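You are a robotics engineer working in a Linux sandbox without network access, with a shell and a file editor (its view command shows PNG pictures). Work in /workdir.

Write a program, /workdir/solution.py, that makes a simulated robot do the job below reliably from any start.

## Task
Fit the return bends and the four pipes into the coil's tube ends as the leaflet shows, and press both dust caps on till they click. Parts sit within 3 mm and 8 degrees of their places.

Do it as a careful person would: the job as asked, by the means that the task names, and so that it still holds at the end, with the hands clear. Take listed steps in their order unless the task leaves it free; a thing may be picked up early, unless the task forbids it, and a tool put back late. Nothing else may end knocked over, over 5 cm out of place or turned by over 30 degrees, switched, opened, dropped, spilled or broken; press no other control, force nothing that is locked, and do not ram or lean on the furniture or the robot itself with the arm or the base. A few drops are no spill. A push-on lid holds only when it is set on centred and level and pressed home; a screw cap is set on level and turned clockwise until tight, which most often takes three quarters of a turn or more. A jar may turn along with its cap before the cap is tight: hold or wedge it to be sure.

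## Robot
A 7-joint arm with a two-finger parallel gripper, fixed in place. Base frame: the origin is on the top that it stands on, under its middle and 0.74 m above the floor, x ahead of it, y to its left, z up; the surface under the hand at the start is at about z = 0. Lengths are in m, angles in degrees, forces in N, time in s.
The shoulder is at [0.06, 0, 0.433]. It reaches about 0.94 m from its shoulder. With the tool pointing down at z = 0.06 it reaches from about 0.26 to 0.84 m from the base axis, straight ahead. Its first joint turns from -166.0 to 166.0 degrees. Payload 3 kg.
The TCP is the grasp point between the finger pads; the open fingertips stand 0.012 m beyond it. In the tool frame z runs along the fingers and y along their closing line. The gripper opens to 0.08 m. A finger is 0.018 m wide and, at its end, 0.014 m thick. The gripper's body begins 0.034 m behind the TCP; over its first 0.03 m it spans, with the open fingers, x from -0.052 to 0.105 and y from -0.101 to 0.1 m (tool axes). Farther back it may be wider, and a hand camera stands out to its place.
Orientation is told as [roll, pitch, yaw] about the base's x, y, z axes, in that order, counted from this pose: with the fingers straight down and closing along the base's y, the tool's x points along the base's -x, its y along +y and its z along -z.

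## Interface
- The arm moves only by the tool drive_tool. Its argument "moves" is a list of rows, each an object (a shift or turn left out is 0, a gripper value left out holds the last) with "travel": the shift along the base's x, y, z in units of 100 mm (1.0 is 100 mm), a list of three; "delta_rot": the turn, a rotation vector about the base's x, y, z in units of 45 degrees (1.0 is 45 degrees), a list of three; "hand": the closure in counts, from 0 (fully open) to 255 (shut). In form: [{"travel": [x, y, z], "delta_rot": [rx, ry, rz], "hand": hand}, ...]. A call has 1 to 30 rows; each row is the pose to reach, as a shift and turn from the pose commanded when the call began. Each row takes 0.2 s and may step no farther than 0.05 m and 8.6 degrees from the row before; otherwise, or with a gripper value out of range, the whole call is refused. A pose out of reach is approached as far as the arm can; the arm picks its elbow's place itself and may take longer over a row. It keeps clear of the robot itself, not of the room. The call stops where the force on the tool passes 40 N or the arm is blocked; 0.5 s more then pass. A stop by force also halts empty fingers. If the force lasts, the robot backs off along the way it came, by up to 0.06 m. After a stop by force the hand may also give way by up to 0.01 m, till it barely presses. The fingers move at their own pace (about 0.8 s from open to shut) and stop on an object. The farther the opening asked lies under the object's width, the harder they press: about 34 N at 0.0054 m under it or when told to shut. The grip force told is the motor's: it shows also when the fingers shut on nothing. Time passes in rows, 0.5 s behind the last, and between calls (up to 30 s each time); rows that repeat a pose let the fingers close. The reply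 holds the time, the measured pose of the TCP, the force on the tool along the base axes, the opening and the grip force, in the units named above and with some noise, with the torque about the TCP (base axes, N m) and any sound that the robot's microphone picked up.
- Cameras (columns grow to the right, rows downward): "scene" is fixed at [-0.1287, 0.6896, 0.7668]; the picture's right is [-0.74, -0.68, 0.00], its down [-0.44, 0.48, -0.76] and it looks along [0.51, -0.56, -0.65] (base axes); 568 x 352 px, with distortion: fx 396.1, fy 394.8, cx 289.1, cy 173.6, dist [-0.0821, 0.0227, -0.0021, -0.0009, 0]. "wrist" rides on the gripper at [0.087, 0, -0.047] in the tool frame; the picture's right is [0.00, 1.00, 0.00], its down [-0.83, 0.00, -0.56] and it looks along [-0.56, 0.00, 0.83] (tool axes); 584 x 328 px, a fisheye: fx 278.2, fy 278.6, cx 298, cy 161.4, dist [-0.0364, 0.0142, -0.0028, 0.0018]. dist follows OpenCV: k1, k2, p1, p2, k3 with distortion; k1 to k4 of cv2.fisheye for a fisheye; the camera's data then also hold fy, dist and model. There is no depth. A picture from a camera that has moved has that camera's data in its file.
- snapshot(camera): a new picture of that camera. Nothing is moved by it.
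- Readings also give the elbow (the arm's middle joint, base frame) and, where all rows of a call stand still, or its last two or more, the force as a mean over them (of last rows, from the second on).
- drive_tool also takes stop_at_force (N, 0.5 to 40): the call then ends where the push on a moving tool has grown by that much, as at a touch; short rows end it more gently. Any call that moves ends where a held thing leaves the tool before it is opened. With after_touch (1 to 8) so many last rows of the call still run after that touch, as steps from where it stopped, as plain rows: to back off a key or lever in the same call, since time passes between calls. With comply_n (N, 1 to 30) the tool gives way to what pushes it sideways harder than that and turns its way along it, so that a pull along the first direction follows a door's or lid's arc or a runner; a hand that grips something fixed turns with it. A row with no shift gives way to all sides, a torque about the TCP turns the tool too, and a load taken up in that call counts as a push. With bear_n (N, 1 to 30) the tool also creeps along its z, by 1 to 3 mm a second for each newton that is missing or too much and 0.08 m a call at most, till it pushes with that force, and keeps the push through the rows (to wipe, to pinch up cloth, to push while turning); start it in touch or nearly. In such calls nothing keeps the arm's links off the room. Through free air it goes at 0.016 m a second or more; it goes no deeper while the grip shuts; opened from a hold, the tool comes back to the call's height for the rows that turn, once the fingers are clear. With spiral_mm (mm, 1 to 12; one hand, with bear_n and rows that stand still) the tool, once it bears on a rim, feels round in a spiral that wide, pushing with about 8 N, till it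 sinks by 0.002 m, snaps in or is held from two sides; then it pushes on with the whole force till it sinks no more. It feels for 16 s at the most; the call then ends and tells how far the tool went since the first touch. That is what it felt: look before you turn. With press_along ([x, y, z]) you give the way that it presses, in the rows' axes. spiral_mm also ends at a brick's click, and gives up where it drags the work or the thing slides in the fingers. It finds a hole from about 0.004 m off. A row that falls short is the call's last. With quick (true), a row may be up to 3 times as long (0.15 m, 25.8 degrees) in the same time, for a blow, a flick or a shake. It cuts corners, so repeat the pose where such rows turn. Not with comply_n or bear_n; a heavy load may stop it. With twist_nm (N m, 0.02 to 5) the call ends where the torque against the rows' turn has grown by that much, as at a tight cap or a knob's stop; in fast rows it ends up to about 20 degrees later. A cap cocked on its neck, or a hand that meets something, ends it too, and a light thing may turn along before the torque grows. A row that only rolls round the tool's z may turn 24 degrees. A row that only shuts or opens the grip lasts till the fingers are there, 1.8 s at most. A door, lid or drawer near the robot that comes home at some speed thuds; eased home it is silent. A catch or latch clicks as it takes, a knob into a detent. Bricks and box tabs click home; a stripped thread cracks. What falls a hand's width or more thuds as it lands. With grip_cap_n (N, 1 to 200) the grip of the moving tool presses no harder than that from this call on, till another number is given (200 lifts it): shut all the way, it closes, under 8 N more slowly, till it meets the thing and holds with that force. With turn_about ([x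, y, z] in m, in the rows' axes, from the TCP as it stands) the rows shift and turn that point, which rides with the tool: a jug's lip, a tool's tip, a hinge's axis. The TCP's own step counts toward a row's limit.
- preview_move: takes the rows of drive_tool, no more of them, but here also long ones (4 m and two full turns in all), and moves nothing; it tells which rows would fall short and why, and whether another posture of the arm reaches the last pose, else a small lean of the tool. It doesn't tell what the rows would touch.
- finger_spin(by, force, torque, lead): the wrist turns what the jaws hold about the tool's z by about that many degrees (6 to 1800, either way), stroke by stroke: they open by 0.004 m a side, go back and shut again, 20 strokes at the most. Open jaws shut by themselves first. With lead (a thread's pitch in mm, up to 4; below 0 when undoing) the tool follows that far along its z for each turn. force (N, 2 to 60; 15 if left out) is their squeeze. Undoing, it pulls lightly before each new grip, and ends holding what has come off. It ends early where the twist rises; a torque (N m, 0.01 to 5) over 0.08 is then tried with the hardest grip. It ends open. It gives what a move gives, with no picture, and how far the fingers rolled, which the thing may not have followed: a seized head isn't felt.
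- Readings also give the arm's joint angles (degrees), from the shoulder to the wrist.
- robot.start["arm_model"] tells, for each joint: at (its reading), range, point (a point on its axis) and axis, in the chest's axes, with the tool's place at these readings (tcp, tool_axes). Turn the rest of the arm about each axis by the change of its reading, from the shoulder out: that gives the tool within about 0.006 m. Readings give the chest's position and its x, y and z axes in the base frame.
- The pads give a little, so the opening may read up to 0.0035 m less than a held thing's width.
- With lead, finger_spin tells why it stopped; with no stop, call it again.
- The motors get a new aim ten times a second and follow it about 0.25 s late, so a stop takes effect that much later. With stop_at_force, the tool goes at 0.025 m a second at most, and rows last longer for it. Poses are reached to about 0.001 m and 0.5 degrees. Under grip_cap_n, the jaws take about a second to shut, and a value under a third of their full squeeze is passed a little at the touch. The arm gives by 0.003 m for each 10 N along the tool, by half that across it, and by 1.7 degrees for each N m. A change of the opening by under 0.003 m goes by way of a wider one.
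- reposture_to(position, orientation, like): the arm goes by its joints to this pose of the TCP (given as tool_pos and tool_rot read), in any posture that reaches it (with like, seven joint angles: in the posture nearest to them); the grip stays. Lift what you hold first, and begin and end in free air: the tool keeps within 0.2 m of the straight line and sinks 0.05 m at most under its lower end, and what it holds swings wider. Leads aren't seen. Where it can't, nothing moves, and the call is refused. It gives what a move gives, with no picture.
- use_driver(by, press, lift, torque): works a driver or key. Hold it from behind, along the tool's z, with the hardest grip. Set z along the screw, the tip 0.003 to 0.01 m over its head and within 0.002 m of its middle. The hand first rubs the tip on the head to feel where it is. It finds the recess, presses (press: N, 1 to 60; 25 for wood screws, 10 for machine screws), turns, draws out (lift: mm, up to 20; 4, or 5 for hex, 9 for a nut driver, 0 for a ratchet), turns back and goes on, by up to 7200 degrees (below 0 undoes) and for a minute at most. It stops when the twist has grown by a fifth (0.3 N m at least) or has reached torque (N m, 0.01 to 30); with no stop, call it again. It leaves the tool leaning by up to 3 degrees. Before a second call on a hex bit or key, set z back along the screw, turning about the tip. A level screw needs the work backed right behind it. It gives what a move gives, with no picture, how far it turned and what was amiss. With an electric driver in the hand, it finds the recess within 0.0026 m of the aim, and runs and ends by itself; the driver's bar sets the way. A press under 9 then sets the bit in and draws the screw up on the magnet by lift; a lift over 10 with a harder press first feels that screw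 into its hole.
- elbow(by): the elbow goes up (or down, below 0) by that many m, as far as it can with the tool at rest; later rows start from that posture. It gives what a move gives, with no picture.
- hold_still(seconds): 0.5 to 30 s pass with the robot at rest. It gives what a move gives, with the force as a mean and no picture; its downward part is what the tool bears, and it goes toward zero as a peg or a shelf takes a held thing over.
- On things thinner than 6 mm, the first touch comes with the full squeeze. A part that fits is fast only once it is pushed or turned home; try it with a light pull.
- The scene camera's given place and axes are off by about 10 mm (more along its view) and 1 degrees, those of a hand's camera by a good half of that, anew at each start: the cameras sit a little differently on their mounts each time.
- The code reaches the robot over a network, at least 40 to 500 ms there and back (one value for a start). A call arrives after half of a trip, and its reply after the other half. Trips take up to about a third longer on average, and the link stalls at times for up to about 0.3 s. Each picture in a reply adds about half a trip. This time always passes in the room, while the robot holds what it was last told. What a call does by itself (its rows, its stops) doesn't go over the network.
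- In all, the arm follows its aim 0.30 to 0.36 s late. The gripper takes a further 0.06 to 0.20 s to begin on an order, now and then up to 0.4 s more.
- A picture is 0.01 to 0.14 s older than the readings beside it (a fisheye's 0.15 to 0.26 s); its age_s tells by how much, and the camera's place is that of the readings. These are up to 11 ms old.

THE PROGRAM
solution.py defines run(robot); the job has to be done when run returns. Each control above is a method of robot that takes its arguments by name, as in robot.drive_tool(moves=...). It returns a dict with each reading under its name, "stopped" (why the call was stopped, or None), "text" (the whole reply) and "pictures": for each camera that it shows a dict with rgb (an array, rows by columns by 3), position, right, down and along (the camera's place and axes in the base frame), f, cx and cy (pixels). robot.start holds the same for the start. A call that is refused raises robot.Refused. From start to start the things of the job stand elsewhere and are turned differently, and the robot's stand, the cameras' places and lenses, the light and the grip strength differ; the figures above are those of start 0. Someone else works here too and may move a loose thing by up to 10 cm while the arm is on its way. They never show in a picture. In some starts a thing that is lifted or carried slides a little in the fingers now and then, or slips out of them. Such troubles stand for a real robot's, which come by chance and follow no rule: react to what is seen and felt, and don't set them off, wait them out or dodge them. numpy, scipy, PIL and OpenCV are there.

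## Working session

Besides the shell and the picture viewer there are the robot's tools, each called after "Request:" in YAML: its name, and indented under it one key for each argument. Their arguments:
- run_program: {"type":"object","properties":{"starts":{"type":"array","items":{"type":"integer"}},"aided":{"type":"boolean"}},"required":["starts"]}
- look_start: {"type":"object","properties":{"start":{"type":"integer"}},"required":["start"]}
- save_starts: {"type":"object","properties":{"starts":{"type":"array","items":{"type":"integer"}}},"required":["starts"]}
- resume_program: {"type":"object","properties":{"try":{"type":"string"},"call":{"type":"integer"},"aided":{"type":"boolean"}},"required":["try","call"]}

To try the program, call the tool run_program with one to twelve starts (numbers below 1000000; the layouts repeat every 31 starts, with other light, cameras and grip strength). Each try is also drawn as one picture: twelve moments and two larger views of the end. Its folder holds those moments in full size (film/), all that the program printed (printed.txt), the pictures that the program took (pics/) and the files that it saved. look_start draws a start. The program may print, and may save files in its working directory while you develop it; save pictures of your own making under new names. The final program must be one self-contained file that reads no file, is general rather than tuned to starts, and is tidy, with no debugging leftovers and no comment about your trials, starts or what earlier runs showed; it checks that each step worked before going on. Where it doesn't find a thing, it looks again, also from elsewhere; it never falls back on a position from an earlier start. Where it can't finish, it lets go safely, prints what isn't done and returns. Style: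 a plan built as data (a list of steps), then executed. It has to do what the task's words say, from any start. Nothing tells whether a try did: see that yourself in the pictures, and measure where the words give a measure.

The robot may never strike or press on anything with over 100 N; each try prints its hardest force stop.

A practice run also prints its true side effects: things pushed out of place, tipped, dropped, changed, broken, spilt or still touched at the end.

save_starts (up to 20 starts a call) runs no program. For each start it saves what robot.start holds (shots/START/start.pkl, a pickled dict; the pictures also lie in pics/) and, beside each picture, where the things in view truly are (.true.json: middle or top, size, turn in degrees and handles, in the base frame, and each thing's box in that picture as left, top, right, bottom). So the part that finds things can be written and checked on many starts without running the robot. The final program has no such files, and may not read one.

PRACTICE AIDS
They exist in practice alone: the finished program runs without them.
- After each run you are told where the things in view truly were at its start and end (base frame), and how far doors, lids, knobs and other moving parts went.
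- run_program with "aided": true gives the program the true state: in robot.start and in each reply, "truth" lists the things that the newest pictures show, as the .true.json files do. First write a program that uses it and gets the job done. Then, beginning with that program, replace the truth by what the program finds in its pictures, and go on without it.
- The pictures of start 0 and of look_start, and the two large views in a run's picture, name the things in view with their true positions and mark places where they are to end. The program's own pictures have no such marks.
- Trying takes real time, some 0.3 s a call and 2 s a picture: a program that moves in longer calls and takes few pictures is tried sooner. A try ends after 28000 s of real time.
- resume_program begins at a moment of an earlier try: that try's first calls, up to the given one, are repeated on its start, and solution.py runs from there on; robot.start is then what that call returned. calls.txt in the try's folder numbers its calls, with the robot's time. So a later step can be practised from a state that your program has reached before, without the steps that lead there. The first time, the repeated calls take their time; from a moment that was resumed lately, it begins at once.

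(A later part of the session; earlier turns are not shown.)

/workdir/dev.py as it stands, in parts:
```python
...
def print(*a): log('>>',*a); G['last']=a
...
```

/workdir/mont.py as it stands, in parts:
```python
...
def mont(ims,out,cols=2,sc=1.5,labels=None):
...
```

Request:
run_program:
  starts: [94,95,96,97,98,99,100,101,102,103]
  aided: false

```text
start 94: the program ran to its end; ended at 1436 s after 769 calls; force stops 0; side effects: none; picture: runs/030_start94/film.png
truly, at the start (base frame, m): thin inlet pipe middle [0.728, 0.233, 0.044], turned -135.0 degrees; outlet pipe middle [0.764, 0.198, 0.039], turned -135.0 degrees; thin inlet pipe middle [0.191, -0.304, 0.044], turned -135.0 degrees; outlet pipe middle [0.226, -0.339, 0.039], turned -135.0 degrees; return bend middle [0.529, -0.036, 0.022], turned -54.0 degrees; return bend middle [0.187, -0.438, 0.022], turned 13.0 degrees; return bend middle [0.327, 0.066, 0.022], turned 14.0 degrees; return bend middle [0.283, -0.023, 0.006], turned -84.0 degrees; return bend middle [0.492, 0.153, 0.027], turned 100.0 degrees; return bend middle [0.128, -0.284, 0.022], turned 117.0 degrees; return bend middle [0.39, 0.258, 0.022], turned 58.0 degrees; return bend middle [0.266, -0.199, 0.015], turned 144.0 degrees; return bend middle [0.627, 0.058, 0.022], turned 30.0 degrees; return bend middle [0.44, -0.119, 0.022], turned 73.0 degrees; dust cap middle [0.729, 0.296, 0.008], turned -67.0 degrees; dust cap middle [0.333, -0.227, 0.008], turned 26.0 degrees
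truly, at the end (base frame, m): thin inlet pipe middle [0.544, 0.139, 0.1], turned -135.0 degrees; outlet pipe middle [0.552, 0.108, 0.095], turned -75.0 degrees; thin inlet pipe middle [0.297, -0.108, 0.1], turned -105.0 degrees; outlet pipe middle [0.305, -0.139, 0.095], turned -75.0 degrees; return bend middle [0.384, -0.06, 0.084], turned -135.0 degrees; return bend middle [0.375, -0.03, 0.084], turned 45.0 degrees; return bend middle [0.473, 0.029, 0.084], turned -135.0 degrees; return bend middle [0.465, 0.06, 0.084], turned -135.0 degrees; return bend middle [0.339, -0.105, 0.084], turned 45.0 degrees; return bend middle [0.33, -0.074, 0.084], turned -135.0 degrees; return bend middle [0.518, 0.074, 0.084], turned 45.0 degrees; return bend middle [0.51, 0.105, 0.084], turned -135.0 degrees; return bend middle [0.435, 0.011, 0.084], turned 105.0 degrees; return bend middle [0.413, -0.011, 0.084], turned 105.0 degrees; dust cap middle [0.552, 0.108, 0.124], turned -74.0 degrees; dust cap middle [0.305, -0.139, 0.124], turned 53.0 degrees
one return bend had to be moved first
the return bend cannot be put there as it is held
the return bend slipped out of the fingers
the return bend does not go down all the way
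the return bend cannot be put there as it is held
the return bend cannot be put there as it is held
one return bend had to be moved first
All the parts are in their places, and both caps have clicked.

start 95: the program ran to its end; ended at 960 s after 518 calls; force stops 0; side effects: none; picture: runs/030_start95/film.png
truly, at the start (base frame, m): thin inlet pipe middle [0.764, 0.339, 0.044], turned -135.0 degrees; outlet pipe middle [0.799, 0.304, 0.039], turned -135.0 degrees; thin inlet pipe middle [0.226, -0.198, 0.044], turned -135.0 degrees; outlet pipe middle [0.262, -0.233, 0.039], turned -135.0 degrees; return bend middle [0.727, 0.362, 0.022], turned -28.0 degrees; return bend middle [0.226, -0.292, 0.022], turned -6.0 degrees; return bend middle [0.367, 0.26, 0.022], turned -72.0 degrees; return bend middle [0.43, 0.191, 0.022], turned 151.0 degrees; return bend middle [0.498, 0.229, 0.027], turned -6.0 degrees; return bend middle [0.576, 0.013, 0.022], turned -64.0 degrees; return bend middle [0.69, 0.151, 0.022], turned -74.0 degrees; return bend middle [0.127, -0.171, 0.022], turned -144.0 degrees; return bend middle [0.714, 0.443, 0.022], turned -165.0 degrees; return bend middle [0.503, -0.033, 0.022], turned 96.0 degrees; dust cap middle [0.596, 0.501, 0.008], turned -85.0 degrees; dust cap middle [0.291, 0.093, 0.008], turned 109.0 degrees
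truly, at the end (base frame, m): thin inlet pipe middle [0.332, -0.002, 0.1], turned 135.0 degrees; outlet pipe middle [0.587, 0.214, 0.095], turned -15.0 degrees; thin inlet pipe middle [0.579, 0.245, 0.1], turned -75.0 degrees; outlet pipe middle [0.34, -0.033, 0.095], turned -135.0 degrees; return bend middle [0.411, 0.076, 0.084], turned 45.0 degrees; return bend middle [0.501, 0.166, 0.084], turned -135.0 degrees; return bend middle [0.366, 0.031, 0.084], turned 45.0 degrees; return bend middle [0.374, 0.001, 0.084], turned 45.0 degrees; return bend middle [0.448, 0.095, 0.084], turned -75.0 degrees; return bend middle [0.419, 0.046, 0.084], turned 45.0 degrees; return bend middle [0.554, 0.18, 0.084], turned 45.0 degrees; return bend middle [0.471, 0.117, 0.084], turned -75.0 degrees; return bend middle [0.545, 0.211, 0.084], turned -135.0 degrees; return bend middle [0.509, 0.135, 0.084], turned 45.0 degrees; dust cap middle [0.587, 0.214, 0.124], turned -85.0 degrees; dust cap middle [0.34, -0.033, 0.124], turned 108.0 degrees
the return bend slipped out of the fingers
All the parts are in their places, and both caps have clicked.

start 96: the program ran to its end; ended at 914 s after 524 calls; force stops 0; side effects: none; picture: runs/030_start96/film.png
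truly, at the start (base frame, m): thin inlet pipe middle [0.693, 0.198, 0.044], turned -135.0 degrees; outlet pipe middle [0.728, 0.162, 0.039], turned -135.0 degrees; thin inlet pipe middle [0.155, -0.339, 0.044], turned -135.0 degrees; outlet pipe middle [0.191, -0.375, 0.039], turned -135.0 degrees; return bend middle [0.345, 0.202, 0.022], turned 101.0 degrees; return bend middle [0.187, -0.181, 0.022], turned -60.0 degrees; return bend middle [0.559, 0.424, 0.022], turned -124.0 degrees; return bend middle [0.397, -0.183, 0.022], turned 86.0 degrees; return bend middle [0.66, 0.37, 0.022], turned 54.0 degrees; return bend middle [0.502, -0.094, 0.022], turned -8.0 degrees; return bend middle [0.3, -0.246, 0.022], turned 86.0 degrees; return bend middle [0.464, 0.248, 0.022], turned 26.0 degrees; return bend middle [0.373, -0.245, 0.022], turned 133.0 degrees; dust cap middle [0.548, 0.295, 0.008], turned -91.0 degrees; circuit chart middle [0.743, -0.062, 0.133], turned -138.0 degrees; leaflet middle [0.417, -0.406, 0.133], turned -137.0 degrees
truly, at the end (base frame, m): thin inlet pipe middle [0.261, -0.144, 0.1], turned -104.0 degrees; outlet pipe middle [0.516, 0.073, 0.095], turned -75.0 degrees; thin inlet pipe middle [0.508, 0.103, 0.1], turned -75.0 degrees; outlet pipe middle [0.269, -0.174, 0.095], turned -136.0 degrees; return bend middle [0.475, 0.07, 0.084], turned 45.0 degrees; return bend middle [0.378, -0.047, 0.084], turned -75.0 degrees; return bend middle [0.43, 0.025, 0.084], turned -135.0 degrees; return bend middle [0.4, -0.024, 0.084], turned 105.0 degrees; return bend middle [0.34, -0.065, 0.084], turned 45.0 degrees; return bend middle [0.295, -0.11, 0.084], turned 45.0 degrees; return bend middle [0.303, -0.141, 0.084], turned 45.0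 degrees; return bend middle [0.438, -0.006, 0.084], turned 45.0 degrees; return bend middle [0.483, 0.039, 0.084], turned 45.0 degrees; return bend middle [0.348, -0.096, 0.084], turned -135.0 degrees; dust cap middle [0.516, 0.073, 0.124], turned -86.0 degrees; dust cap middle [0.269, -0.174, 0.124], turned 97.0 degrees
All the parts are in their places, and both caps have clicked.

start 97: the program ran to its end; ended at 1039 s after 572 calls; force stops 0; side effects: none; picture: runs/030_start97/film.png
truly, at the start (base frame, m): thin inlet pipe middle [0.35, 0.63, 0.044], turned -90.0 degrees; outlet pipe middle [0.4, 0.63, 0.039], turned -90.0 degrees; thin inlet pipe middle [0.35, -0.13, 0.044], turned -90.0 degrees; outlet pipe middle [0.4, -0.13, 0.039], turned -90.0 degrees; return bend middle [0.354, 0.492, 0.006], turned -30.0 degrees; return bend middle [0.43, 0.045, 0.022], turned 150.0 degrees; return bend middle [0.442, 0.311, 0.022], turned -174.0 degrees; return bend middle [0.204, -0.134, 0.022], turned 78.0 degrees; return bend middle [0.423, 0.393, 0.022], turned -79.0 degrees; return bend middle [0.405, 0.093, 0.022], turned 152.0 degrees; return bend middle [0.469, 0.62, 0.022], turned 138.0 degrees; return bend middle [0.344, -0.215, 0.022], turned 168.0 degrees; return bend middle [0.469, 0.691, 0.022], turned 74.0 degrees; return bend middle [0.404, 0.212, 0.022], turned 100.0 degrees; dust cap middle [0.432, 0.448, 0.008], turned -35.0 degrees; dust cap middle [0.376, 0.03, 0.008], turned -10.0 degrees
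truly, at the end (base frame, m): thin inlet pipe middle [0.286, 0.083, 0.1], turned 90.0 degrees; outlet pipe middle [0.314, 0.068, 0.095], turned 30.0 degrees; thin inlet pipe middle [0.286, 0.433, 0.1], turned -90.0 degrees; return bend middle [0.286, 0.385, 0.084], turned -91.0 degrees; return bend middle [0.314, 0.179, 0.084], turned -90.0 degrees; return bend middle [0.3, 0.266, 0.084], turned 149.0 degrees; return bend middle [0.314, 0.115, 0.084], turned 90.0 degrees; return bend middle [0.286, 0.195, 0.084], turned 90.0 degrees; return bend middle [0.313, 0.306, 0.084], turned 90.0 degrees; return bend middle [0.314, 0.369, 0.084], turned 90.0 degrees; return bend middle [0.286, 0.131, 0.084], turned -90.0 degrees; return bend middle [0.3, 0.234, 0.084], turned 150.0 degrees; return bend middle [0.286, 0.321, 0.084], turned 90.0 degrees; dust cap middle [0.314, 0.417, 0.124], turned -39.0 degrees; dust cap middle [0.314, 0.068, 0.124], turned 15.0 degrees; leaflet middle [0.592, 0.03, 0.133], turned -89.0 degrees
one return bend had to be moved first
All the parts are in their places, and both caps have clicked.

start 98: the program ran to its end; ended at 1816 s after 809 calls; force stops 0; side effects: none; picture: runs/030_start98/film.png
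truly, at the start (base frame, m): thin inlet pipe middle [0.35, 0.58, 0.044], turned -90.0 degrees; outlet pipe middle [0.4, 0.58, 0.039], turned -90.0 degrees; thin inlet pipe middle [0.35, -0.18, 0.044], turned -90.0 degrees; outlet pipe middle [0.4, -0.18, 0.039], turned -90.0 degrees; return bend middle [0.311, 0.714, 0.022], turned 127.0 degrees; return bend middle [0.194, -0.228, 0.022], turned -165.0 degrees; return bend middle [0.161, 0.399, 0.022], turned 162.0 degrees; return bend middle [0.214, 0.034, 0.022], turned 49.0 degrees; return bend middle [0.17, 0.589, 0.022], turned 7.0 degrees; return bend middle [0.455, -0.207, 0.022], turned -48.0 degrees; return bend middle [0.142, 0.307, 0.022], turned 126.0 degrees; return bend middle [0.451, 0.092, 0.022], turned 121.0 degrees; return bend middle [0.219, 0.484, 0.022], turned -99.0 degrees; return bend middle [0.395, 0.026, 0.022], turned -67.0 degrees; dust cap middle [0.413, 0.21, 0.008], turned -25.0 degrees; dust cap middle [0.207, -0.13, 0.008], turned -176.0 degrees
truly, at the end (base frame, m): thin inlet pipe middle [0.286, 0.033, 0.1], turned -91.0 degrees; outlet pipe middle [0.314, 0.018, 0.095], turned -90.0 degrees; thin inlet pipe middle [0.286, 0.383, 0.1], turned -29.0 degrees; outlet pipe middle [0.313, 0.367, 0.095], turned -30.0 degrees; return bend middle [0.314, 0.319, 0.084], turned 90.0 degrees; return bend middle [0.286, 0.271, 0.084], turned 90.0 degrees; return bend middle [0.286, 0.145, 0.084], turned 90.0 degrees; return bend middle [0.286, 0.081, 0.084], turned -90.0 degrees; return bend middle [0.314, 0.129, 0.084], turned -90.0 degrees; return bend middle [0.314, 0.256, 0.084], turned 90.0 degrees; return bend middle [0.3, 0.184, 0.084], turned 149.0 degrees; return bend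 middle [0.286, 0.335, 0.084], turned -90.0 degrees; return bend middle [0.3, 0.216, 0.084], turned 150.0 degrees; return bend middle [0.314, 0.065, 0.084], turned -90.0 degrees; dust cap middle [0.313, 0.367, 0.124], turned -22.0 degrees; dust cap middle [0.314, 0.018, 0.124], turned 180.0 degrees
one return bend had to be moved first
the return bend slipped out of the fingers
the return bend slipped out of the fingers
the return bend does not go down all the way
the bend across the rows 2 does not sit right
one return bend had to be moved first
the return bend does not go down all the way
the dust cap is not where it was
All the parts are in their places, and both caps have clicked.

start 99: the program ran to its end; ended at 3269 s after 1662 calls; force stops 0; side effects: none; picture: runs/030_start99/film.png
truly, at the start (base frame, m): thin inlet pipe middle [0.35, 0.73, 0.044], turned -90.0 degrees; outlet pipe middle [0.4, 0.73, 0.039], turned -90.0 degrees; thin inlet pipe middle [0.35, -0.03, 0.044], turned -90.0 degrees; outlet pipe middle [0.4, -0.03, 0.039], turned -90.0 degrees; return bend middle [0.144, 0.819, 0.022], turned -143.0 degrees; return bend middle [0.403, 0.273, 0.022], turned -179.0 degrees; return bend middle [0.412, 0.694, 0.022], turned -14.0 degrees; return bend middle [0.194, 0.252, 0.022], turned 62.0 degrees; return bend middle [0.441, 0.331, 0.022], turned 122.0 degrees; return bend middle [0.257, 0.062, 0.026], turned -158.0 degrees; return bend middle [0.125, 0.518, 0.022], turned 124.0 degrees; return bend middle [0.289, -0.166, 0.022], turned 82.0 degrees; return bend middle [0.224, 0.484, 0.006], turned -89.0 degrees; return bend middle [0.288, 0.0, 0.022], turned -61.0 degrees; dust cap middle [0.167, 0.424,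 0.008], turned 45.0 degrees; dust cap middle [0.444, -0.071, 0.008], turned 63.0 degrees
truly, at the end (base frame, m): thin inlet pipe middle [0.286, 0.184, 0.1], turned 178.0 degrees; outlet pipe middle [0.436, 0.201, 0.008], turned -148.0 degrees; thin inlet pipe middle [0.286, 0.533, 0.1], turned -90.0 degrees; outlet pipe middle [0.313, 0.517, 0.095], turned -30.0 degrees; return bend middle [0.313, 0.469, 0.084], turned 90.0 degrees; return bend middle [0.286, 0.485, 0.084], turned -90.0 degrees; return bend middle [0.3, 0.334, 0.084], turned -30.0 degrees; return bend middle [0.286, 0.295, 0.084], turned 90.0 degrees; return bend middle [0.3, 0.366, 0.084], turned 150.0 degrees; return bend middle [0.314, 0.215, 0.084], turned -90.0 degrees; return bend middle [0.314, 0.406, 0.084], turned 90.0 degrees; return bend middle [0.286, 0.231, 0.084], turned 91.0 degrees; return bend middle [0.286, 0.421, 0.084], turned 90.0 degrees; return bend middle [0.314, 0.279, 0.084], turned 90.0 degrees; dust cap middle [0.094, 0.478, 0.01], turned -62.0 degrees; dust cap middle [0.481, -0.167, 0.008], turned 57.0 degrees
one return bend had to be moved first
the return bend slipped out of the fingers
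the return bend cannot be put there as it is held
one return bend had to be moved first
the return bend cannot be put there as it is held
the dust cap does not go down all the way
the dust cap is not where it was
the dust cap does not go down all the way
the dust cap does not go down all the way
the dust cap does not go down all the way
the dust cap does not go down all the way
the dust cap does not go down all the way
the dust cap does not go down all the way
the dust cap does not go down all the way
the dust cap does not go down all the way
the dust cap does not go down all the way
the dust cap does not go down all the way
the dust cap slipped out of the fingers
the dust cap does not go down all the way
the dust cap does not go down all the way
the dust cap does not go down all the way
the dust cap does not go down all the way
the dust cap does not go down all the way
the dust cap does not go down all the way
the dust cap slipped out of the fingers
Not done (the dust cap slipped out of the fingers): press on the right dust cap; press on the left dust cap; check the piped coil

start 100: the program ran to its end; ended at 1235 s after 630 calls; force stops 0; side effects: none; picture: runs/030_start100/film.png
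truly, at the start (base frame, m): thin inlet pipe middle [0.3, 0.68, 0.044], turned -90.0 degrees; outlet pipe middle [0.35, 0.68, 0.039], turned -90.0 degrees; thin inlet pipe middle [0.3, -0.08, 0.044], turned -90.0 degrees; outlet pipe middle [0.35, -0.08, 0.039], turned -90.0 degrees; return bend middle [0.044, 0.521, 0.022], turned -166.0 degrees; return bend middle [0.223, -0.138, 0.022], turned 44.0 degrees; return bend middle [0.362, 0.345, 0.022], turned 22.0 degrees; return bend middle [0.293, 0.116, 0.03], turned 63.0 degrees; return bend middle [0.201, 0.276, 0.03], turned -91.0 degrees; return bend middle [0.331, -0.178, 0.022], turned 160.0 degrees; return bend middle [0.363, 0.644, 0.022], turned -167.0 degrees; return bend middle [0.364, 0.094, 0.022], turned -168.0 degrees; return bend middle [0.07, 0.366, 0.022], turned 101.0 degrees; return bend middle [0.357, 0.27, 0.022], turned -13.0 degrees; dust cap middle [0.331, 0.76, 0.008], turned 36.0 degrees; dust cap middle [0.358, 0.228, 0.008], turned -116.0 degrees
truly, at the end (base frame, m): thin inlet pipe middle [0.236, 0.133, 0.1], turned -150.0 degrees; outlet pipe middle [0.264, 0.467, 0.095], turned -30.0 degrees; thin inlet pipe middle [0.236, 0.483, 0.1], turned 31.0 degrees; outlet pipe middle [0.264, 0.117, 0.095], turned -90.0 degrees; return bend middle [0.236, 0.181, 0.084], turned 90.0 degrees; return bend middle [0.236, 0.435, 0.084], turned -90.0 degrees; return bend middle [0.264, 0.229, 0.084], turned -90.0 degrees; return bend middle [0.236, 0.244, 0.084], turned -90.0 degrees; return bend middle [0.236, 0.371, 0.084], turned 90.0 degrees; return bend middle [0.25, 0.316, 0.084], turned 150.0 degrees; return bend middle [0.264, 0.356, 0.084], turned 90.0 degrees; return bend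 middle [0.264, 0.165, 0.084], turned -90.0 degrees; return bend middle [0.264, 0.419, 0.084], turned 90.0 degrees; return bend middle [0.25, 0.284, 0.084], turned -30.0 degrees; dust cap middle [0.264, 0.117, 0.124], turned 152.0 degrees; dust cap middle [0.264, 0.467, 0.124], turned -118.0 degrees
one return bend had to be moved first
one return bend had to be moved first
the return bend does not go down all the way
All the parts are in their places, and both caps have clicked.

start 101: the program ran to its end; ended at 1437 s after 661 calls; force stops 0; side effects: none; picture: runs/030_start101/film.png
truly, at the start (base frame, m): thin inlet pipe middle [0.35, 0.43, 0.044], turned -90.0 degrees; outlet pipe middle [0.4, 0.43, 0.039], turned -90.0 degrees; thin inlet pipe middle [0.35, -0.33, 0.044], turned -90.0 degrees; outlet pipe middle [0.4, -0.33, 0.039], turned -90.0 degrees; return bend middle [0.215, 0.457, 0.022], turned -83.0 degrees; return bend middle [0.398, -0.401, 0.022], turned -75.0 degrees; return bend middle [0.433, 0.221, 0.022], turned 133.0 degrees; return bend middle [0.218, -0.184, 0.006], turned 115.0 degrees; return bend middle [0.166, 0.295, 0.022], turned 10.0 degrees; return bend middle [0.116, -0.339, 0.022], turned 124.0 degrees; return bend middle [0.408, 0.163, 0.022], turned 28.0 degrees; return bend middle [0.455, -0.098, 0.022], turned 92.0 degrees; return bend middle [0.141, 0.347, 0.022], turned 141.0 degrees; return bend middle [0.457, -0.377, 0.022], turned -120.0 degrees; dust cap middle [0.449, 0.427, 0.008], turned -107.0 degrees; dust cap middle [0.337, -0.441, 0.008], turned -57.0 degrees
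truly, at the end (base frame, m): thin inlet pipe middle [0.286, 0.233, 0.1], turned -90.0 degrees; outlet pipe middle [0.314, 0.217, 0.095], turned -30.0 degrees; thin inlet pipe middle [0.286, -0.117, 0.1], turned 61.0 degrees; outlet pipe middle [0.314, -0.132, 0.095], turned -90.0 degrees; return bend middle [0.314, -0.021, 0.084], turned -90.0 degrees; return bend middle [0.3, 0.034, 0.084], turned -30.0 degrees; return bend middle [0.314, 0.169, 0.084], turned 90.0 degrees; return bend middle [0.286, 0.185, 0.084], turned 90.0 degrees; return bend middle [0.3, 0.066, 0.084], turned -30.0 degrees; return bend middle [0.286, -0.005, 0.084], turned 90.0 degrees; return bend middle [0.314, -0.085, 0.084], turned -90.0 degrees; return bend middle [0.286, -0.069, 0.084], turned 90.0 degrees; return bend middle [0.286, 0.121, 0.084], turned 91.0 degrees; return bend middle [0.314, 0.106, 0.084], turned 90.0 degrees; dust cap middle [0.314, 0.217, 0.124], turned -101.0 degrees; dust cap middle [0.314, -0.132, 0.124], turned -57.0 degrees
one return bend had to be moved first
one return bend had to be moved first
the return bend does not go down all the way
All the parts are in their places, and both caps have clicked.

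start 102: the program ran to its end; ended at 1304 s after 739 calls; force stops 0; side effects: none; picture: runs/030_start102/film.png
truly, at the start (base frame, m): thin inlet pipe middle [0.35, 0.13, 0.044], turned -90.0 degrees; outlet pipe middle [0.4, 0.13, 0.039], turned -90.0 degrees; thin inlet pipe middle [0.35, -0.63, 0.044], turned -90.0 degrees; outlet pipe middle [0.4, -0.63, 0.039], turned -90.0 degrees; return bend middle [0.196, 0.156, 0.022], turned 75.0 degrees; return bend middle [0.151, -0.573, 0.022], turned 56.0 degrees; return bend middle [0.375, 0.222, 0.022], turned 122.0 degrees; return bend middle [0.222, -0.38, 0.006], turned -85.0 degrees; return bend middle [0.214, -0.165, 0.006], turned -103.0 degrees; return bend middle [0.38, -0.753, 0.022], turned -30.0 degrees; return bend middle [0.2, -0.098, 0.022], turned 136.0 degrees; return bend middle [0.188, -0.654, 0.022], turned 177.0 degrees; return bend middle [0.445, -0.303, 0.022], turned -3.0 degrees; return bend middle [0.381, -0.695, 0.022], turned -111.0 degrees; dust cap middle [0.388, -0.305, 0.008], turned 102.0 degrees; dust cap middle [0.454, -0.721, 0.008], turned 24.0 degrees
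truly, at the end (base frame, m): thin inlet pipe middle [0.286, -0.067, 0.1], turned 90.0 degrees; outlet pipe middle [0.314, -0.083, 0.095], turned -30.0 degrees; thin inlet pipe middle [0.286, -0.417, 0.1], turned -90.0 degrees; outlet pipe middle [0.314, -0.433, 0.095], turned -31.0 degrees; return bend middle [0.314, -0.131, 0.084], turned 90.0 degrees; return bend middle [0.314, -0.195, 0.084], turned 90.0 degrees; return bend middle [0.314, -0.321, 0.084], turned 90.0 degrees; return bend middle [0.286, -0.306, 0.084], turned -90.0 degrees; return bend middle [0.286, -0.115, 0.084], turned -90.0 degrees; return bend middle [0.286, -0.369, 0.084], turned -90.0 degrees; return bend middle [0.286, -0.178, 0.084], turned 90.0 degrees; return bend middle [0.3, -0.234, 0.084], turned -30.0 degrees; return bend middle [0.3, -0.266, 0.084], turned -30.0 degrees; return bend middle [0.314, -0.385, 0.084], turned -90.0 degrees; dust cap middle [0.314, -0.083, 0.124], turned 75.0 degrees; dust cap middle [0.314, -0.433, 0.124], turned 173.0 degrees
one return bend had to be moved first
one return bend had to be pushed into the open
one return bend had to be moved first
the return bend cannot be put there as it is held
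one return bend had to be moved first
All the parts are in their places, and both caps have clicked.

start 103: the program ran to its end; ended at 1263 s after 705 calls; force stops 0; side effects: none; picture: runs/030_start103/film.png
truly, at the start (base frame, m): thin inlet pipe middle [0.35, 0.43, 0.044], turned -90.0 degrees; outlet pipe middle [0.4, 0.43, 0.039], turned -90.0 degrees; thin inlet pipe middle [0.35, -0.33, 0.044], turned -90.0 degrees; outlet pipe middle [0.4, -0.33, 0.039], turned -90.0 degrees; return bend middle [0.415, 0.052, 0.022], turned 108.0 degrees; return bend middle [0.192, -0.269, 0.022], turned 86.0 degrees; return bend middle [0.181, 0.29, 0.022], turned -51.0 degrees; return bend middle [0.403, -0.003, 0.022], turned -147.0 degrees; return bend middle [0.384, 0.499, 0.022], turned 24.0 degrees; return bend middle [0.252, -0.345, 0.022], turned 7.0 degrees; return bend middle [0.206, 0.364, 0.022], turned 14.0 degrees; return bend middle [0.4, -0.087, 0.022], turned -139.0 degrees; return bend middle [0.089, 0.379, 0.022], turned 29.0 degrees; return bend middle [0.357, -0.19, 0.006], turned 36.0 degrees; dust cap middle [0.161, 0.117, 0.008], turned -52.0 degrees; leaflet middle [0.604, -0.172, 0.133], turned -88.0 degrees
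truly, at the end (base frame, m): thin inlet pipe middle [0.286, -0.117, 0.1], turned -90.0 degrees; outlet pipe middle [0.314, 0.217, 0.095], turned -30.0 degrees; thin inlet pipe middle [0.286, 0.233, 0.1], turned -150.0 degrees; outlet pipe middle [0.314, -0.133, 0.095], turned -90.0 degrees; return bend middle [0.314, -0.085, 0.084], turned 91.0 degrees; return bend middle [0.286, -0.069, 0.084], turned 90.0 degrees; return bend middle [0.314, 0.105, 0.084], turned -90.0 degrees; return bend middle [0.314, 0.169, 0.084], turned 90.0 degrees; return bend middle [0.3, 0.066, 0.084], turned -30.0 degrees; return bend middle [0.314, -0.021, 0.084], turned 90.0 degrees; return bend middle [0.286, 0.122, 0.084], turned -90.0 degrees; return bend middle [0.3, 0.034, 0.084], turned 150.0 degrees; return bend middle [0.286, -0.006, 0.084], turned 90.0 degrees; return bend middle [0.286, 0.185, 0.084], turned -90.0 degrees; dust cap middle [0.314, 0.217, 0.124], turned -28.0 degrees; dust cap middle [0.314, -0.133, 0.124], turned 38.0 degrees
one dust cap had to be moved first
the return bend does not go down all the way
one return bend had to be moved first
one return bend had to be moved first
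All the parts are in their places, and both caps have clicked.
```

```bash
cd /workdir; ls runs/030_start99; ls runs/030_start99/pics | wc -l; wc -l runs/030_start99/calls.txt; head -c 1500 runs/030_start99/calls.txt; grep -n "spiral" runs/030_start99/calls.txt | cut -c1-250 | head -30
```

```text
calls.txt
film
film.png
pics
printed.txt
solution.py
400
1662 runs/030_start99/calls.txt
1 1.1 s drive_tool
2 3.4 s reposture_to
3 4.7 s hold_still
4 5.0 s snapshot
5 7.9 s reposture_to
6 9.2 s hold_still
7 9.6 s snapshot
8 12.9 s reposture_to
9 14.2 s hold_still
10 14.5 s snapshot
11 18.2 s reposture_to
12 20.0 s reposture_to
13 21.3 s hold_still
14 21.6 s snapshot
15 24.7 s reposture_to
16 26.0 s hold_still
17 26.3 s snapshot
18 31.3 s reposture_to
19 32.6 s hold_still
20 33.1 s snapshot
21 37.6 s reposture_to
22 38.9 s hold_still
23 39.2 s snapshot
24 41.7 s reposture_to
25 43.9 s reposture_to
26 45.2 s hold_still
27 45.4 s snapshot
28 49.8 s reposture_to
29 51.1 s hold_still
30 51.4 s snapshot
31 57.4 s reposture_to
32 58.7 s hold_still
33 59.0 s snapshot
34 61.1 s reposture_to
35 62.9 s reposture_to
36 64.1 s hold_still
37 64.4 s snapshot
38 69.2 s reposture_to
39 70.5 s hold_still
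40 70.9 s snapshot
41 73.6 s reposture_to
42 74.9 s hold_still
43 75.2 s snapshot
44 77.2 s reposture_to
45 78.5 s hold_still
46 78.8 s snapshot
47 81.6 s reposture_to
48 82.9 s hold_still
49 83.2 s snapshot
50 85.6 s reposture_to
51 88.0 s reposture_to
52 89.3 s hold_still
53 89.5 s snapshot
54 94.0 s reposture_to
55 95.3 s hold_still
56 95.5 s snapshot
57 112.3 s reposture_to
58 114.9 s reposture_to
59 116.2 s hold_still
60 116.5 s snapshot
61 122.8 s reposture_to
62 124.1 s hold_still
63 124.4 s snapshot
64 126.3 s reposture_to
65 127.6 s hold_still
66 127.9 s snapshot
67 143.9 s reposture_to
68 146.5 s reposture_to
69 146.8 s preview_move
70 148.6 s drive_tool
71 148.9 s snaps
```

View /workdir/runs/030_start99/film.png

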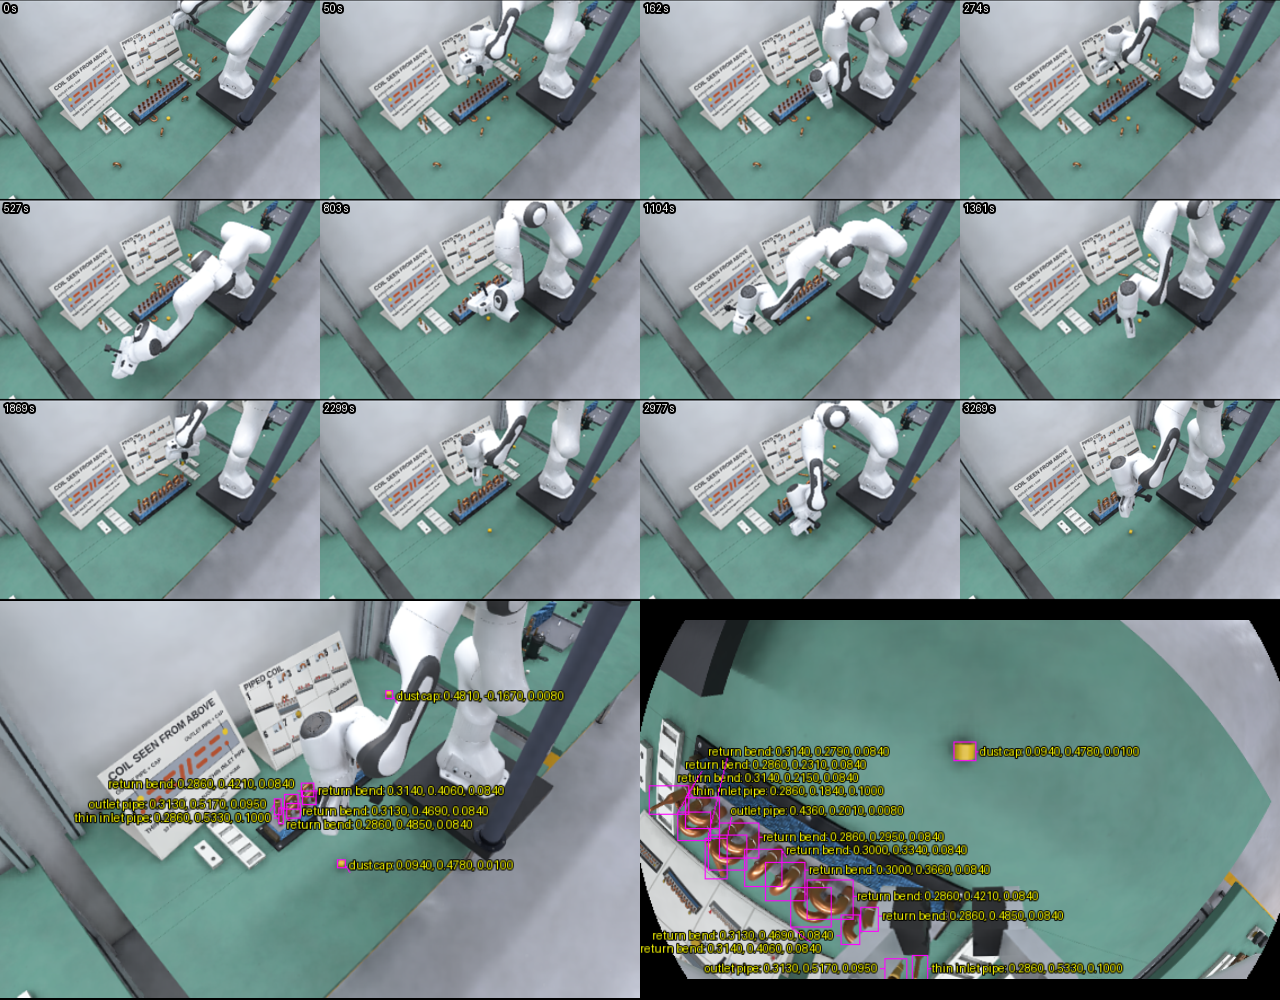

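```bash
cd /workdir; ls runs/030_start99/pics | head -5; ls runs/030_start99/pics | tail -3; awk '$4=="snapshot"{n++; print n, $0}' runs/030_start99/calls.txt | awk '$3>1050 && $3<1500'; cat mont.py; awk '$2>1150 && $2<1400{printf "%s:%s:%s ", $1,$2,substr($4,1,4)}' runs/030_start99/calls.txt
```

```text
000_scene.json
000_scene.png
000_wrist.json
000_wrist.png
004_wrist.json
990_wrist.png
996_wrist.json
996_wrist.png
63 531 1054.4 s snapshot
64 554 1097.5 s snapshot
65 559 1106.2 s snapshot
66 576 1143.7 s snapshot
67 580 1149.7 s snapshot
68 601 1195.9 s snapshot
69 604 1200.8 s snapshot
70 607 1205.3 s snapshot
71 610 1214.3 s snapshot
72 613 1219.2 s snapshot
73 617 1227.2 s snapshot
74 621 1232.8 s snapshot
75 626 1240.5 s snapshot
76 656 1299.8 s snapshot
77 659 1305.8 s snapshot
78 663 1311.7 s snapshot
79 668 1320.8 s snapshot
80 672 1328.5 s snapshot
81 676 1336.3 s snapshot
82 681 1344.1 s snapshot
83 685 1349.6 s snapshot
84 689 1355.6 s snapshot
85 693 1365.2 s snapshot
86 697 1372.4 s snapshot
87 736 1447.0 s snapshot
88 740 1453.6 s snapshot
89 743 1460.5 s snapshot
90 748 1468.7 s snapshot
91 752 1477.2 s snapshot
92 755 1481.4 s snapshot
93 760 1490.2 s snapshot
import sys,pickle,numpy as np,cv2
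def mont(ims,out,cols=2,sc=1.5,labels=None):
    ims=[cv2.resize(np.ascontiguousarray(i),None,fx=sc,fy=sc,interpolation=cv2.INTER_CUBIC if sc>=1 else cv2.INTER_AREA) for i in ims]
    h=max(i.shape[0] for i in ims);w=max(i.shape[1] for i in ims)
    W=np.zeros((h*((len(ims)+cols-1)//cols),w*cols,3),np.uint8)
    for k,i in enumerate(ims):
        if i.ndim==2: i=np.dstack([i]*3)
        if labels: cv2.putText(i,str(labels[k]),(3,14),0,.5,(255,0,255),1)
        W[k//cols*h:k//cols*h+i.shape[0],k%cols*w:k%cols*w+i.shape[1]]=i
    cv2.imwrite(out,W[...,::-1])
581:1152.1:driv 582:1153.5:driv 583:1154.9:driv 584:1158.1:driv 585:1159.5:driv 586:1160.9:driv 587:1162.6:driv 588:1165.8:driv 589:1169.8:repo 590:1172.6:repo 591:1172.9:prev 592:1177.8:driv 593:1179.8:driv 594:1183.0:driv 595:1184.8:driv 596:1186.5:driv 597:1187.8:driv 598:1189.3:driv 599:1194.3:driv 600:1195.6:hold 601:1195.9:snap 602:1199.1:repo 603:1200.4:hold 604:1200.8:snap 605:1203.7:repo 606:1205.0:hold 607:1205.3:snap 608:1212.7:repo 609:1214.0:hold 610:1214.3:snap 611:1217.6:repo 612:1218.9:hold 613:1219.2:snap 614:1222.5:repo 615:1225.6:repo 616:1226.9:hold 617:1227.2:snap 618:1229.3:repo 619:1231.2:repo 620:1232.5:hold 621:1232.8:snap 622:1236.7:repo 623:1238.4:repo 624:1238.7:prev 625:1240.2:driv 626:1240.5:snap 627:1243.0:driv 628:1244.4:driv 629:1245.7:driv 630:1248.9:driv 631:1250.3:driv 632:1251.7:driv 633:1254.1:driv 634:1257.3:driv 635:1259.0:repo 636:1261.9:repo 637:1262.2:prev 638:1264.5:driv 639:1266.0:driv 640:1267.9:driv 641:1269.3:driv 642:1272.3:driv 643:1274.1:driv 644:1277.4:driv 645:1280.0:repo 646:1282.1:repo 647:1282.4:prev 648:1284.7:driv 649:1286.6:driv 650:1289.8:driv 651:1290.9:driv 652:1292.5:driv 653:1295.6:driv 654:1298.2:repo 655:1299.5:hold 656:1299.8:snap 657:1304.2:repo 658:1305.6:hold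 659:1305.8:snap 660:1308.5:repo 661:1310.1:repo 662:1311.4:hold 663:1311.7:snap 664:1313.7:driv 665:1316.4:repo 666:1319.0:repo 667:1320.3:hold 668:1320.8:snap 669:1324.8:repo 670:1326.8:repo 671:1328.2:hold 672:1328.5:snap 673:1331.4:repo 674:1334.7:repo 675:1336.0:hold 676:1336.3:snap 677:1340.4:repo 678:1341.9:repo 679:1342.2:prev 680:1343.8:driv 681:1344.1:snap 682:1345.8:driv 683:1347.9:repo 684:1349.2:hold 685:1349.6:snap 686:1351.8:repo 687:1354.0:repo 688:1355.3:hold 689:1355.6:snap 690:1361.1:repo 691:1363.7:repo 692:1365.0:hold 693:1365.2:snap 694:1370.0:repo 695:1370.3:prev 696:1372.1:driv 697:1372.4:snap 698:1374.9:driv 699:1376.3:driv 700:1379.5:driv 701:1380.9:driv 702:1382.3:driv 703:1384.8:driv 704:1388.0:driv 705:1390.1:repo 706:1392.8:repo 707:1393.0:prev 708:1395.3:driv 709:1396.7:driv 710:1398.1:driv 
```

```bash
cd /workdir; python3 - <<'EOF'
from mont import mont
import cv2
ids=[604,607,626,656,659,663,668,672,676]
mont([cv2.imread(f'runs/030_start99/pics/{i}_wrist.png')[...,::-1] for i in ids],'pics/m99a.png',3,1.0,ids)
EOF
cat > solution.py <<'EOF'
def run(robot):
    print(robot.start["text"])
    r = robot.snapshot(camera="wrist")
    for t in r.get("truth", []):
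        if "cap" in str(t) or "outlet" in str(t): print(t)
EOF
```

```text
[ WARN:0@0.007] global loadsave.cpp:275 findDecoder imread_('runs/030_start99/pics/604_wrist.png'): can't open/read file: check file path/integrity
Traceback (most recent call last):
  File "<stdin>", line 4, in <module>
TypeError: 'NoneType' object is not subscriptable
```

View /workdir/pics/m99a.png

```text
The path /workdir/pics/m99a.png does not exist. Please provide a valid path.
```

Request:
resume_program:
  try: "030_start99"
  call: 642
  aided: true

```text
start 99: the program ran to its end; ended at 1273 s after 1 calls; force stops 0; side effects: rb cap0 is still touched; picture: runs/031_start99/film.png
truly, at the start (base frame, m): thin inlet pipe middle [0.35, 0.73, 0.044], turned -90.0 degrees; outlet pipe middle [0.4, 0.73, 0.039], turned -90.0 degrees; thin inlet pipe middle [0.35, -0.03, 0.044], turned -90.0 degrees; outlet pipe middle [0.4, -0.03, 0.039], turned -90.0 degrees; return bend middle [0.144, 0.819, 0.022], turned -143.0 degrees; return bend middle [0.403, 0.273, 0.022], turned -179.0 degrees; return bend middle [0.412, 0.694, 0.022], turned -14.0 degrees; return bend middle [0.194, 0.252, 0.022], turned 62.0 degrees; return bend middle [0.441, 0.331, 0.022], turned 122.0 degrees; return bend middle [0.257, 0.062, 0.026], turned -158.0 degrees; return bend middle [0.125, 0.518, 0.022], turned 124.0 degrees; return bend middle [0.289, -0.166, 0.022], turned 82.0 degrees; return bend middle [0.224, 0.484, 0.006], turned -89.0 degrees; return bend middle [0.288, 0.0, 0.022], turned -61.0 degrees; dust cap middle [0.167, 0.424, 0.008], turned 45.0 degrees; dust cap middle [0.444, -0.071, 0.008], turned 63.0 degrees
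truly, at the end (base frame, m): thin inlet pipe middle [0.286, 0.184, 0.1], turned 178.0 degrees; outlet pipe middle [0.314, 0.168, 0.095], turned 90.0 degrees; thin inlet pipe middle [0.286, 0.533, 0.1], turned -90.0 degrees; outlet pipe middle [0.313, 0.517, 0.095], turned -30.0 degrees; return bend middle [0.313, 0.469, 0.084], turned 90.0 degrees; return bend middle [0.286, 0.485, 0.084], turned -90.0 degrees; return bend middle [0.3, 0.334, 0.084], turned -30.0 degrees; return bend middle [0.286, 0.295, 0.084], turned 90.0 degrees; return bend middle [0.3, 0.366, 0.084], turned 150.0 degrees; return bend middle [0.314, 0.215, 0.084], turned -90.0 degrees; return bend middle [0.314, 0.406, 0.084], turned 90.0 degrees; return bend middle [0.286, 0.231, 0.084], turned 91.0 degrees; return bend middle [0.286, 0.421, 0.084], turned 90.0 degrees; return bend middle [0.314, 0.279, 0.084], turned 90.0 degrees; dust cap middle [0.315, 0.168, 0.125], turned 38.0 degrees; dust cap middle [0.444, -0.071, 0.008], turned 63.0 degrees
time_s: 1272.3
tool_pos: [0.3151, 0.1677, 0.1359]
tool_rot: [0.1, 15.3, 0.0]
contact_force: [1.0, 0.9, 2.3]
torque: [0.0, -0.05, 0.03]
finger_gap: 0.0206
grasp_force: 43.9
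joint angles: [28.0, 10.7, 4.9, 161.9, 20.7, 21.6, 12.7]
elbow: [0.1777, 0.0712, 0.7273]
joints allow a turn about the tool's z of: [110.0, -280.0]
chest position: [-0.0001, 0.0, 0.433]
chest axes: [[1.0, 0.0, 0.0], [0.0, 1.0, 0.0], [0.0, 0.0, 1.0]]
{'name': 'outlet pipe', 'centre': [0.314, 0.168, 0.095], 'size': [0.016, 0.019, 0.067], 'yaw': 90.0, 'tilt': 0, 'foot_top_z': [0.062, 0.129]}
{'name': 'outlet pipe', 'centre': [0.313, 0.517, 0.095], 'size': [0.016, 0.019, 0.067], 'yaw': -30.0, 'tilt': 0, 'foot_top_z': [0.062, 0.129]}
{'name': 'dust cap', 'centre': [0.315, 0.168, 0.125], 'size': [0.022, 0.021, 0.016], 'yaw': 38.0, 'tilt': 8, 'foot_top_z': [0.115, 0.135]}
{'name': 'dust cap', 'centre': [0.444, -0.071, 0.008], 'size': [0.022, 0.021, 0.016], 'yaw': 63.0, 'tilt': 0, 'foot_top_z': [0.0, 0.016]}
```

```bash
cd /workdir; ls runs/030_start99/pics | grep png | tr '\n' ' ' | cut -c1-1500 >/dev/null; cat > solution.py <<'EOF'
def run(robot):
    def show(tag, r):
        s = robot.snapshot(camera="wrist")
        print(tag, r["tool_pos"], r["contact_force"], r["finger_gap"], r.get("heard"), r["stopped"],
              [(t["name"][:4], t["centre"], t["tilt"]) for t in s.get("truth", []) if ("cap" in t["name"] or "outlet" in t["name"]) and abs(t["centre"][1]-.168)<.05])
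    for k in range(3):
        show("down", robot.drive_tool(moves=[{"travel":[0,0,-.01]},{"travel":[0,0,-.02]},{"travel":[0,0,-.02]}], stop_at_force=10))
    show("up", robot.drive_tool(moves=[{"travel":[0,0,.1]},{"travel":[0,0,.2]},{"travel":[0,0,.2]}], stop_at_force=15))
EOF
```

```text
(no output)
```

Request:
resume_program:
  try: "030_start99"
  call: 642
  aided: true

```text
start 99: the program ran to its end; ended at 1281 s after 8 calls; force stops 0; side effects: rb cap0 is still touched; picture: runs/032_start99/film.png
truly, at the start (base frame, m): thin inlet pipe middle [0.35, 0.73, 0.044], turned -90.0 degrees; outlet pipe middle [0.4, 0.73, 0.039], turned -90.0 degrees; thin inlet pipe middle [0.35, -0.03, 0.044], turned -90.0 degrees; outlet pipe middle [0.4, -0.03, 0.039], turned -90.0 degrees; return bend middle [0.144, 0.819, 0.022], turned -143.0 degrees; return bend middle [0.403, 0.273, 0.022], turned -179.0 degrees; return bend middle [0.412, 0.694, 0.022], turned -14.0 degrees; return bend middle [0.194, 0.252, 0.022], turned 62.0 degrees; return bend middle [0.441, 0.331, 0.022], turned 122.0 degrees; return bend middle [0.257, 0.062, 0.026], turned -158.0 degrees; return bend middle [0.125, 0.518, 0.022], turned 124.0 degrees; return bend middle [0.289, -0.166, 0.022], turned 82.0 degrees; return bend middle [0.224, 0.484, 0.006], turned -89.0 degrees; return bend middle [0.288, 0.0, 0.022], turned -61.0 degrees; dust cap middle [0.167, 0.424, 0.008], turned 45.0 degrees; dust cap middle [0.444, -0.071, 0.008], turned 63.0 degrees
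truly, at the end (base frame, m): thin inlet pipe middle [0.286, 0.184, 0.1], turned 178.0 degrees; outlet pipe middle [0.313, 0.167, 0.115], turned 90.0 degrees; thin inlet pipe middle [0.286, 0.533, 0.1], turned -90.0 degrees; outlet pipe middle [0.313, 0.517, 0.095], turned -30.0 degrees; return bend middle [0.313, 0.469, 0.084], turned 90.0 degrees; return bend middle [0.286, 0.485, 0.084], turned -90.0 degrees; return bend middle [0.3, 0.334, 0.084], turned -30.0 degrees; return bend middle [0.286, 0.295, 0.084], turned 90.0 degrees; return bend middle [0.3, 0.366, 0.084], turned 150.0 degrees; return bend middle [0.314, 0.215, 0.084], turned -90.0 degrees; return bend middle [0.314, 0.406, 0.084], turned 90.0 degrees; return bend middle [0.286, 0.231, 0.084], turned 91.0 degrees; return bend middle [0.286, 0.421, 0.084], turned 90.0 degrees; return bend middle [0.314, 0.279, 0.084], turned 90.0 degrees; dust cap middle [0.317, 0.167, 0.143], turned 38.0 degrees; dust cap middle [0.444, -0.071, 0.008], turned 63.0 degrees
down [0.3162, 0.1681, 0.1352] [0.0, 0.2, 7.6] 0.0206 None None [('outl', [0.315, 0.168, 0.095], 2), ('dust', [0.316, 0.168, 0.124], 8)]
down [0.3163, 0.1682, 0.1349] [1.9, -0.3, 14.6] 0.0206 None None [('outl', [0.315, 0.168, 0.095], 2), ('dust', [0.316, 0.168, 0.124], 7)]
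down [0.3178, 0.1679, 0.1352] [2.3, -0.8, 2.2] 0.0206 snap stopped in row 3: the force on the tool changed by as much as was asked; the commanded pose now lies on the row's line, as far along as the tool got [('outl', [0.315, 0.168, 0.096], 3), ('dust', [0.317, 0.168, 0.124], 7)]
up [0.3172, 0.1671, 0.1542] [0.5, 0.2, -1.3] 0.0206 None None [('outl', [0.313, 0.167, 0.115], 7), ('dust', [0.317, 0.167, 0.143], 7)]
```

```bash
cd /workdir; cat > solution.py <<'EOF'
def run(robot):
    def show(tag, r):
        s = robot.snapshot(camera="wrist")
        print(tag, r["tool_pos"], r["contact_force"], r["finger_gap"], r.get("heard"), r["stopped"],
              [(t["name"][:4], t["centre"], t["tilt"]) for t in s.get("truth", []) if ("cap" in t["name"] or "outlet" in t["name"]) and abs(t["centre"][1]-.168)<.05])
    show("open", robot.drive_tool(moves=[{"hand":160}]*2))
    show("wait", robot.hold_still(seconds=1))
    show("shut", robot.drive_tool(moves=[{"hand":210}]*2))
    for k in range(2):
        r=robot.drive_tool(moves=[{"travel":[0,0,-.01]},{"travel":[0,0,-.02]},{"travel":[0,0,-.02]}], stop_at_force=10)
        show("down", r)
        if r.get("heard"): break
    show("open", robot.drive_tool(moves=[{"hand":160}]*2))
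    show("up", robot.drive_tool(moves=[{"travel":[0,0,.1]},{"travel":[0,0,.2]},{"travel":[0,0,.2]}], stop_at_force=15))
EOF
```

```text
(no output)
```

Request:
resume_program:
  try: "030_start99"
  call: 642
  aided: true

```text
start 99: the program ran to its end; ended at 1288 s after 14 calls; force stops 0; side effects: none; picture: runs/033_start99/film.png
truly, at the start (base frame, m): thin inlet pipe middle [0.35, 0.73, 0.044], turned -90.0 degrees; outlet pipe middle [0.4, 0.73, 0.039], turned -90.0 degrees; thin inlet pipe middle [0.35, -0.03, 0.044], turned -90.0 degrees; outlet pipe middle [0.4, -0.03, 0.039], turned -90.0 degrees; return bend middle [0.144, 0.819, 0.022], turned -143.0 degrees; return bend middle [0.403, 0.273, 0.022], turned -179.0 degrees; return bend middle [0.412, 0.694, 0.022], turned -14.0 degrees; return bend middle [0.194, 0.252, 0.022], turned 62.0 degrees; return bend middle [0.441, 0.331, 0.022], turned 122.0 degrees; return bend middle [0.257, 0.062, 0.026], turned -158.0 degrees; return bend middle [0.125, 0.518, 0.022], turned 124.0 degrees; return bend middle [0.289, -0.166, 0.022], turned 82.0 degrees; return bend middle [0.224, 0.484, 0.006], turned -89.0 degrees; return bend middle [0.288, 0.0, 0.022], turned -61.0 degrees; dust cap middle [0.167, 0.424, 0.008], turned 45.0 degrees; dust cap middle [0.444, -0.071, 0.008], turned 63.0 degrees
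truly, at the end (base frame, m): thin inlet pipe middle [0.286, 0.184, 0.1], turned 178.0 degrees; outlet pipe middle [0.314, 0.168, 0.095], turned 90.0 degrees; thin inlet pipe middle [0.286, 0.533, 0.1], turned -90.0 degrees; outlet pipe middle [0.313, 0.517, 0.095], turned -30.0 degrees; return bend middle [0.313, 0.469, 0.084], turned 90.0 degrees; return bend middle [0.286, 0.485, 0.084], turned -90.0 degrees; return bend middle [0.3, 0.334, 0.084], turned -30.0 degrees; return bend middle [0.286, 0.295, 0.084], turned 90.0 degrees; return bend middle [0.3, 0.366, 0.084], turned 150.0 degrees; return bend middle [0.314, 0.215, 0.084], turned -90.0 degrees; return bend middle [0.314, 0.406, 0.084], turned 90.0 degrees; return bend middle [0.286, 0.231, 0.084], turned 91.0 degrees; return bend middle [0.286, 0.421, 0.084], turned 90.0 degrees; return bend middle [0.314, 0.279, 0.084], turned 90.0 degrees; dust cap middle [0.314, 0.168, 0.124], turned 36.0 degrees; dust cap middle [0.444, -0.071, 0.008], turned 63.0 degrees
open [0.3144, 0.1672, 0.1348] [0.1, -0.2, 0.5] 0.0302 None None [('outl', [0.314, 0.168, 0.095], 0), ('dust', [0.314, 0.167, 0.125], 0)]
wait [0.3144, 0.1672, 0.1348] [-0.2, 0.4, 0.5] 0.0302 None None [('outl', [0.314, 0.168, 0.095], 0), ('dust', [0.314, 0.167, 0.125], 0)]
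shut [0.3144, 0.1672, 0.1348] [-0.2, 0.4, 0.2] 0.0202 None None [('outl', [0.314, 0.167, 0.095], 0), ('dust', [0.314, 0.167, 0.125], 0)]
down [0.3153, 0.1674, 0.1344] [-0.5, -0.1, 2.9] 0.0202 None None [('outl', [0.314, 0.168, 0.095], 0), ('dust', [0.314, 0.167, 0.125], 0)]
down [0.3149, 0.1673, 0.1335] [-1.1, -0.2, 8.4] 0.0202 snap None [('outl', [0.314, 0.167, 0.095], 0), ('dust', [0.314, 0.167, 0.124], 0)]
open [0.3148, 0.1674, 0.1335] [-0.2, -0.2, -0.3] 0.0304 None None [('outl', [0.314, 0.168, 0.095], 0), ('dust', [0.314, 0.168, 0.124], 0)]
up [0.315, 0.1672, 0.1507] [-0.1, 1.2, -0.3] 0.0304 None None [('outl', [0.314, 0.168, 0.095], 0), ('dust', [0.314, 0.168, 0.124], 0)]
```

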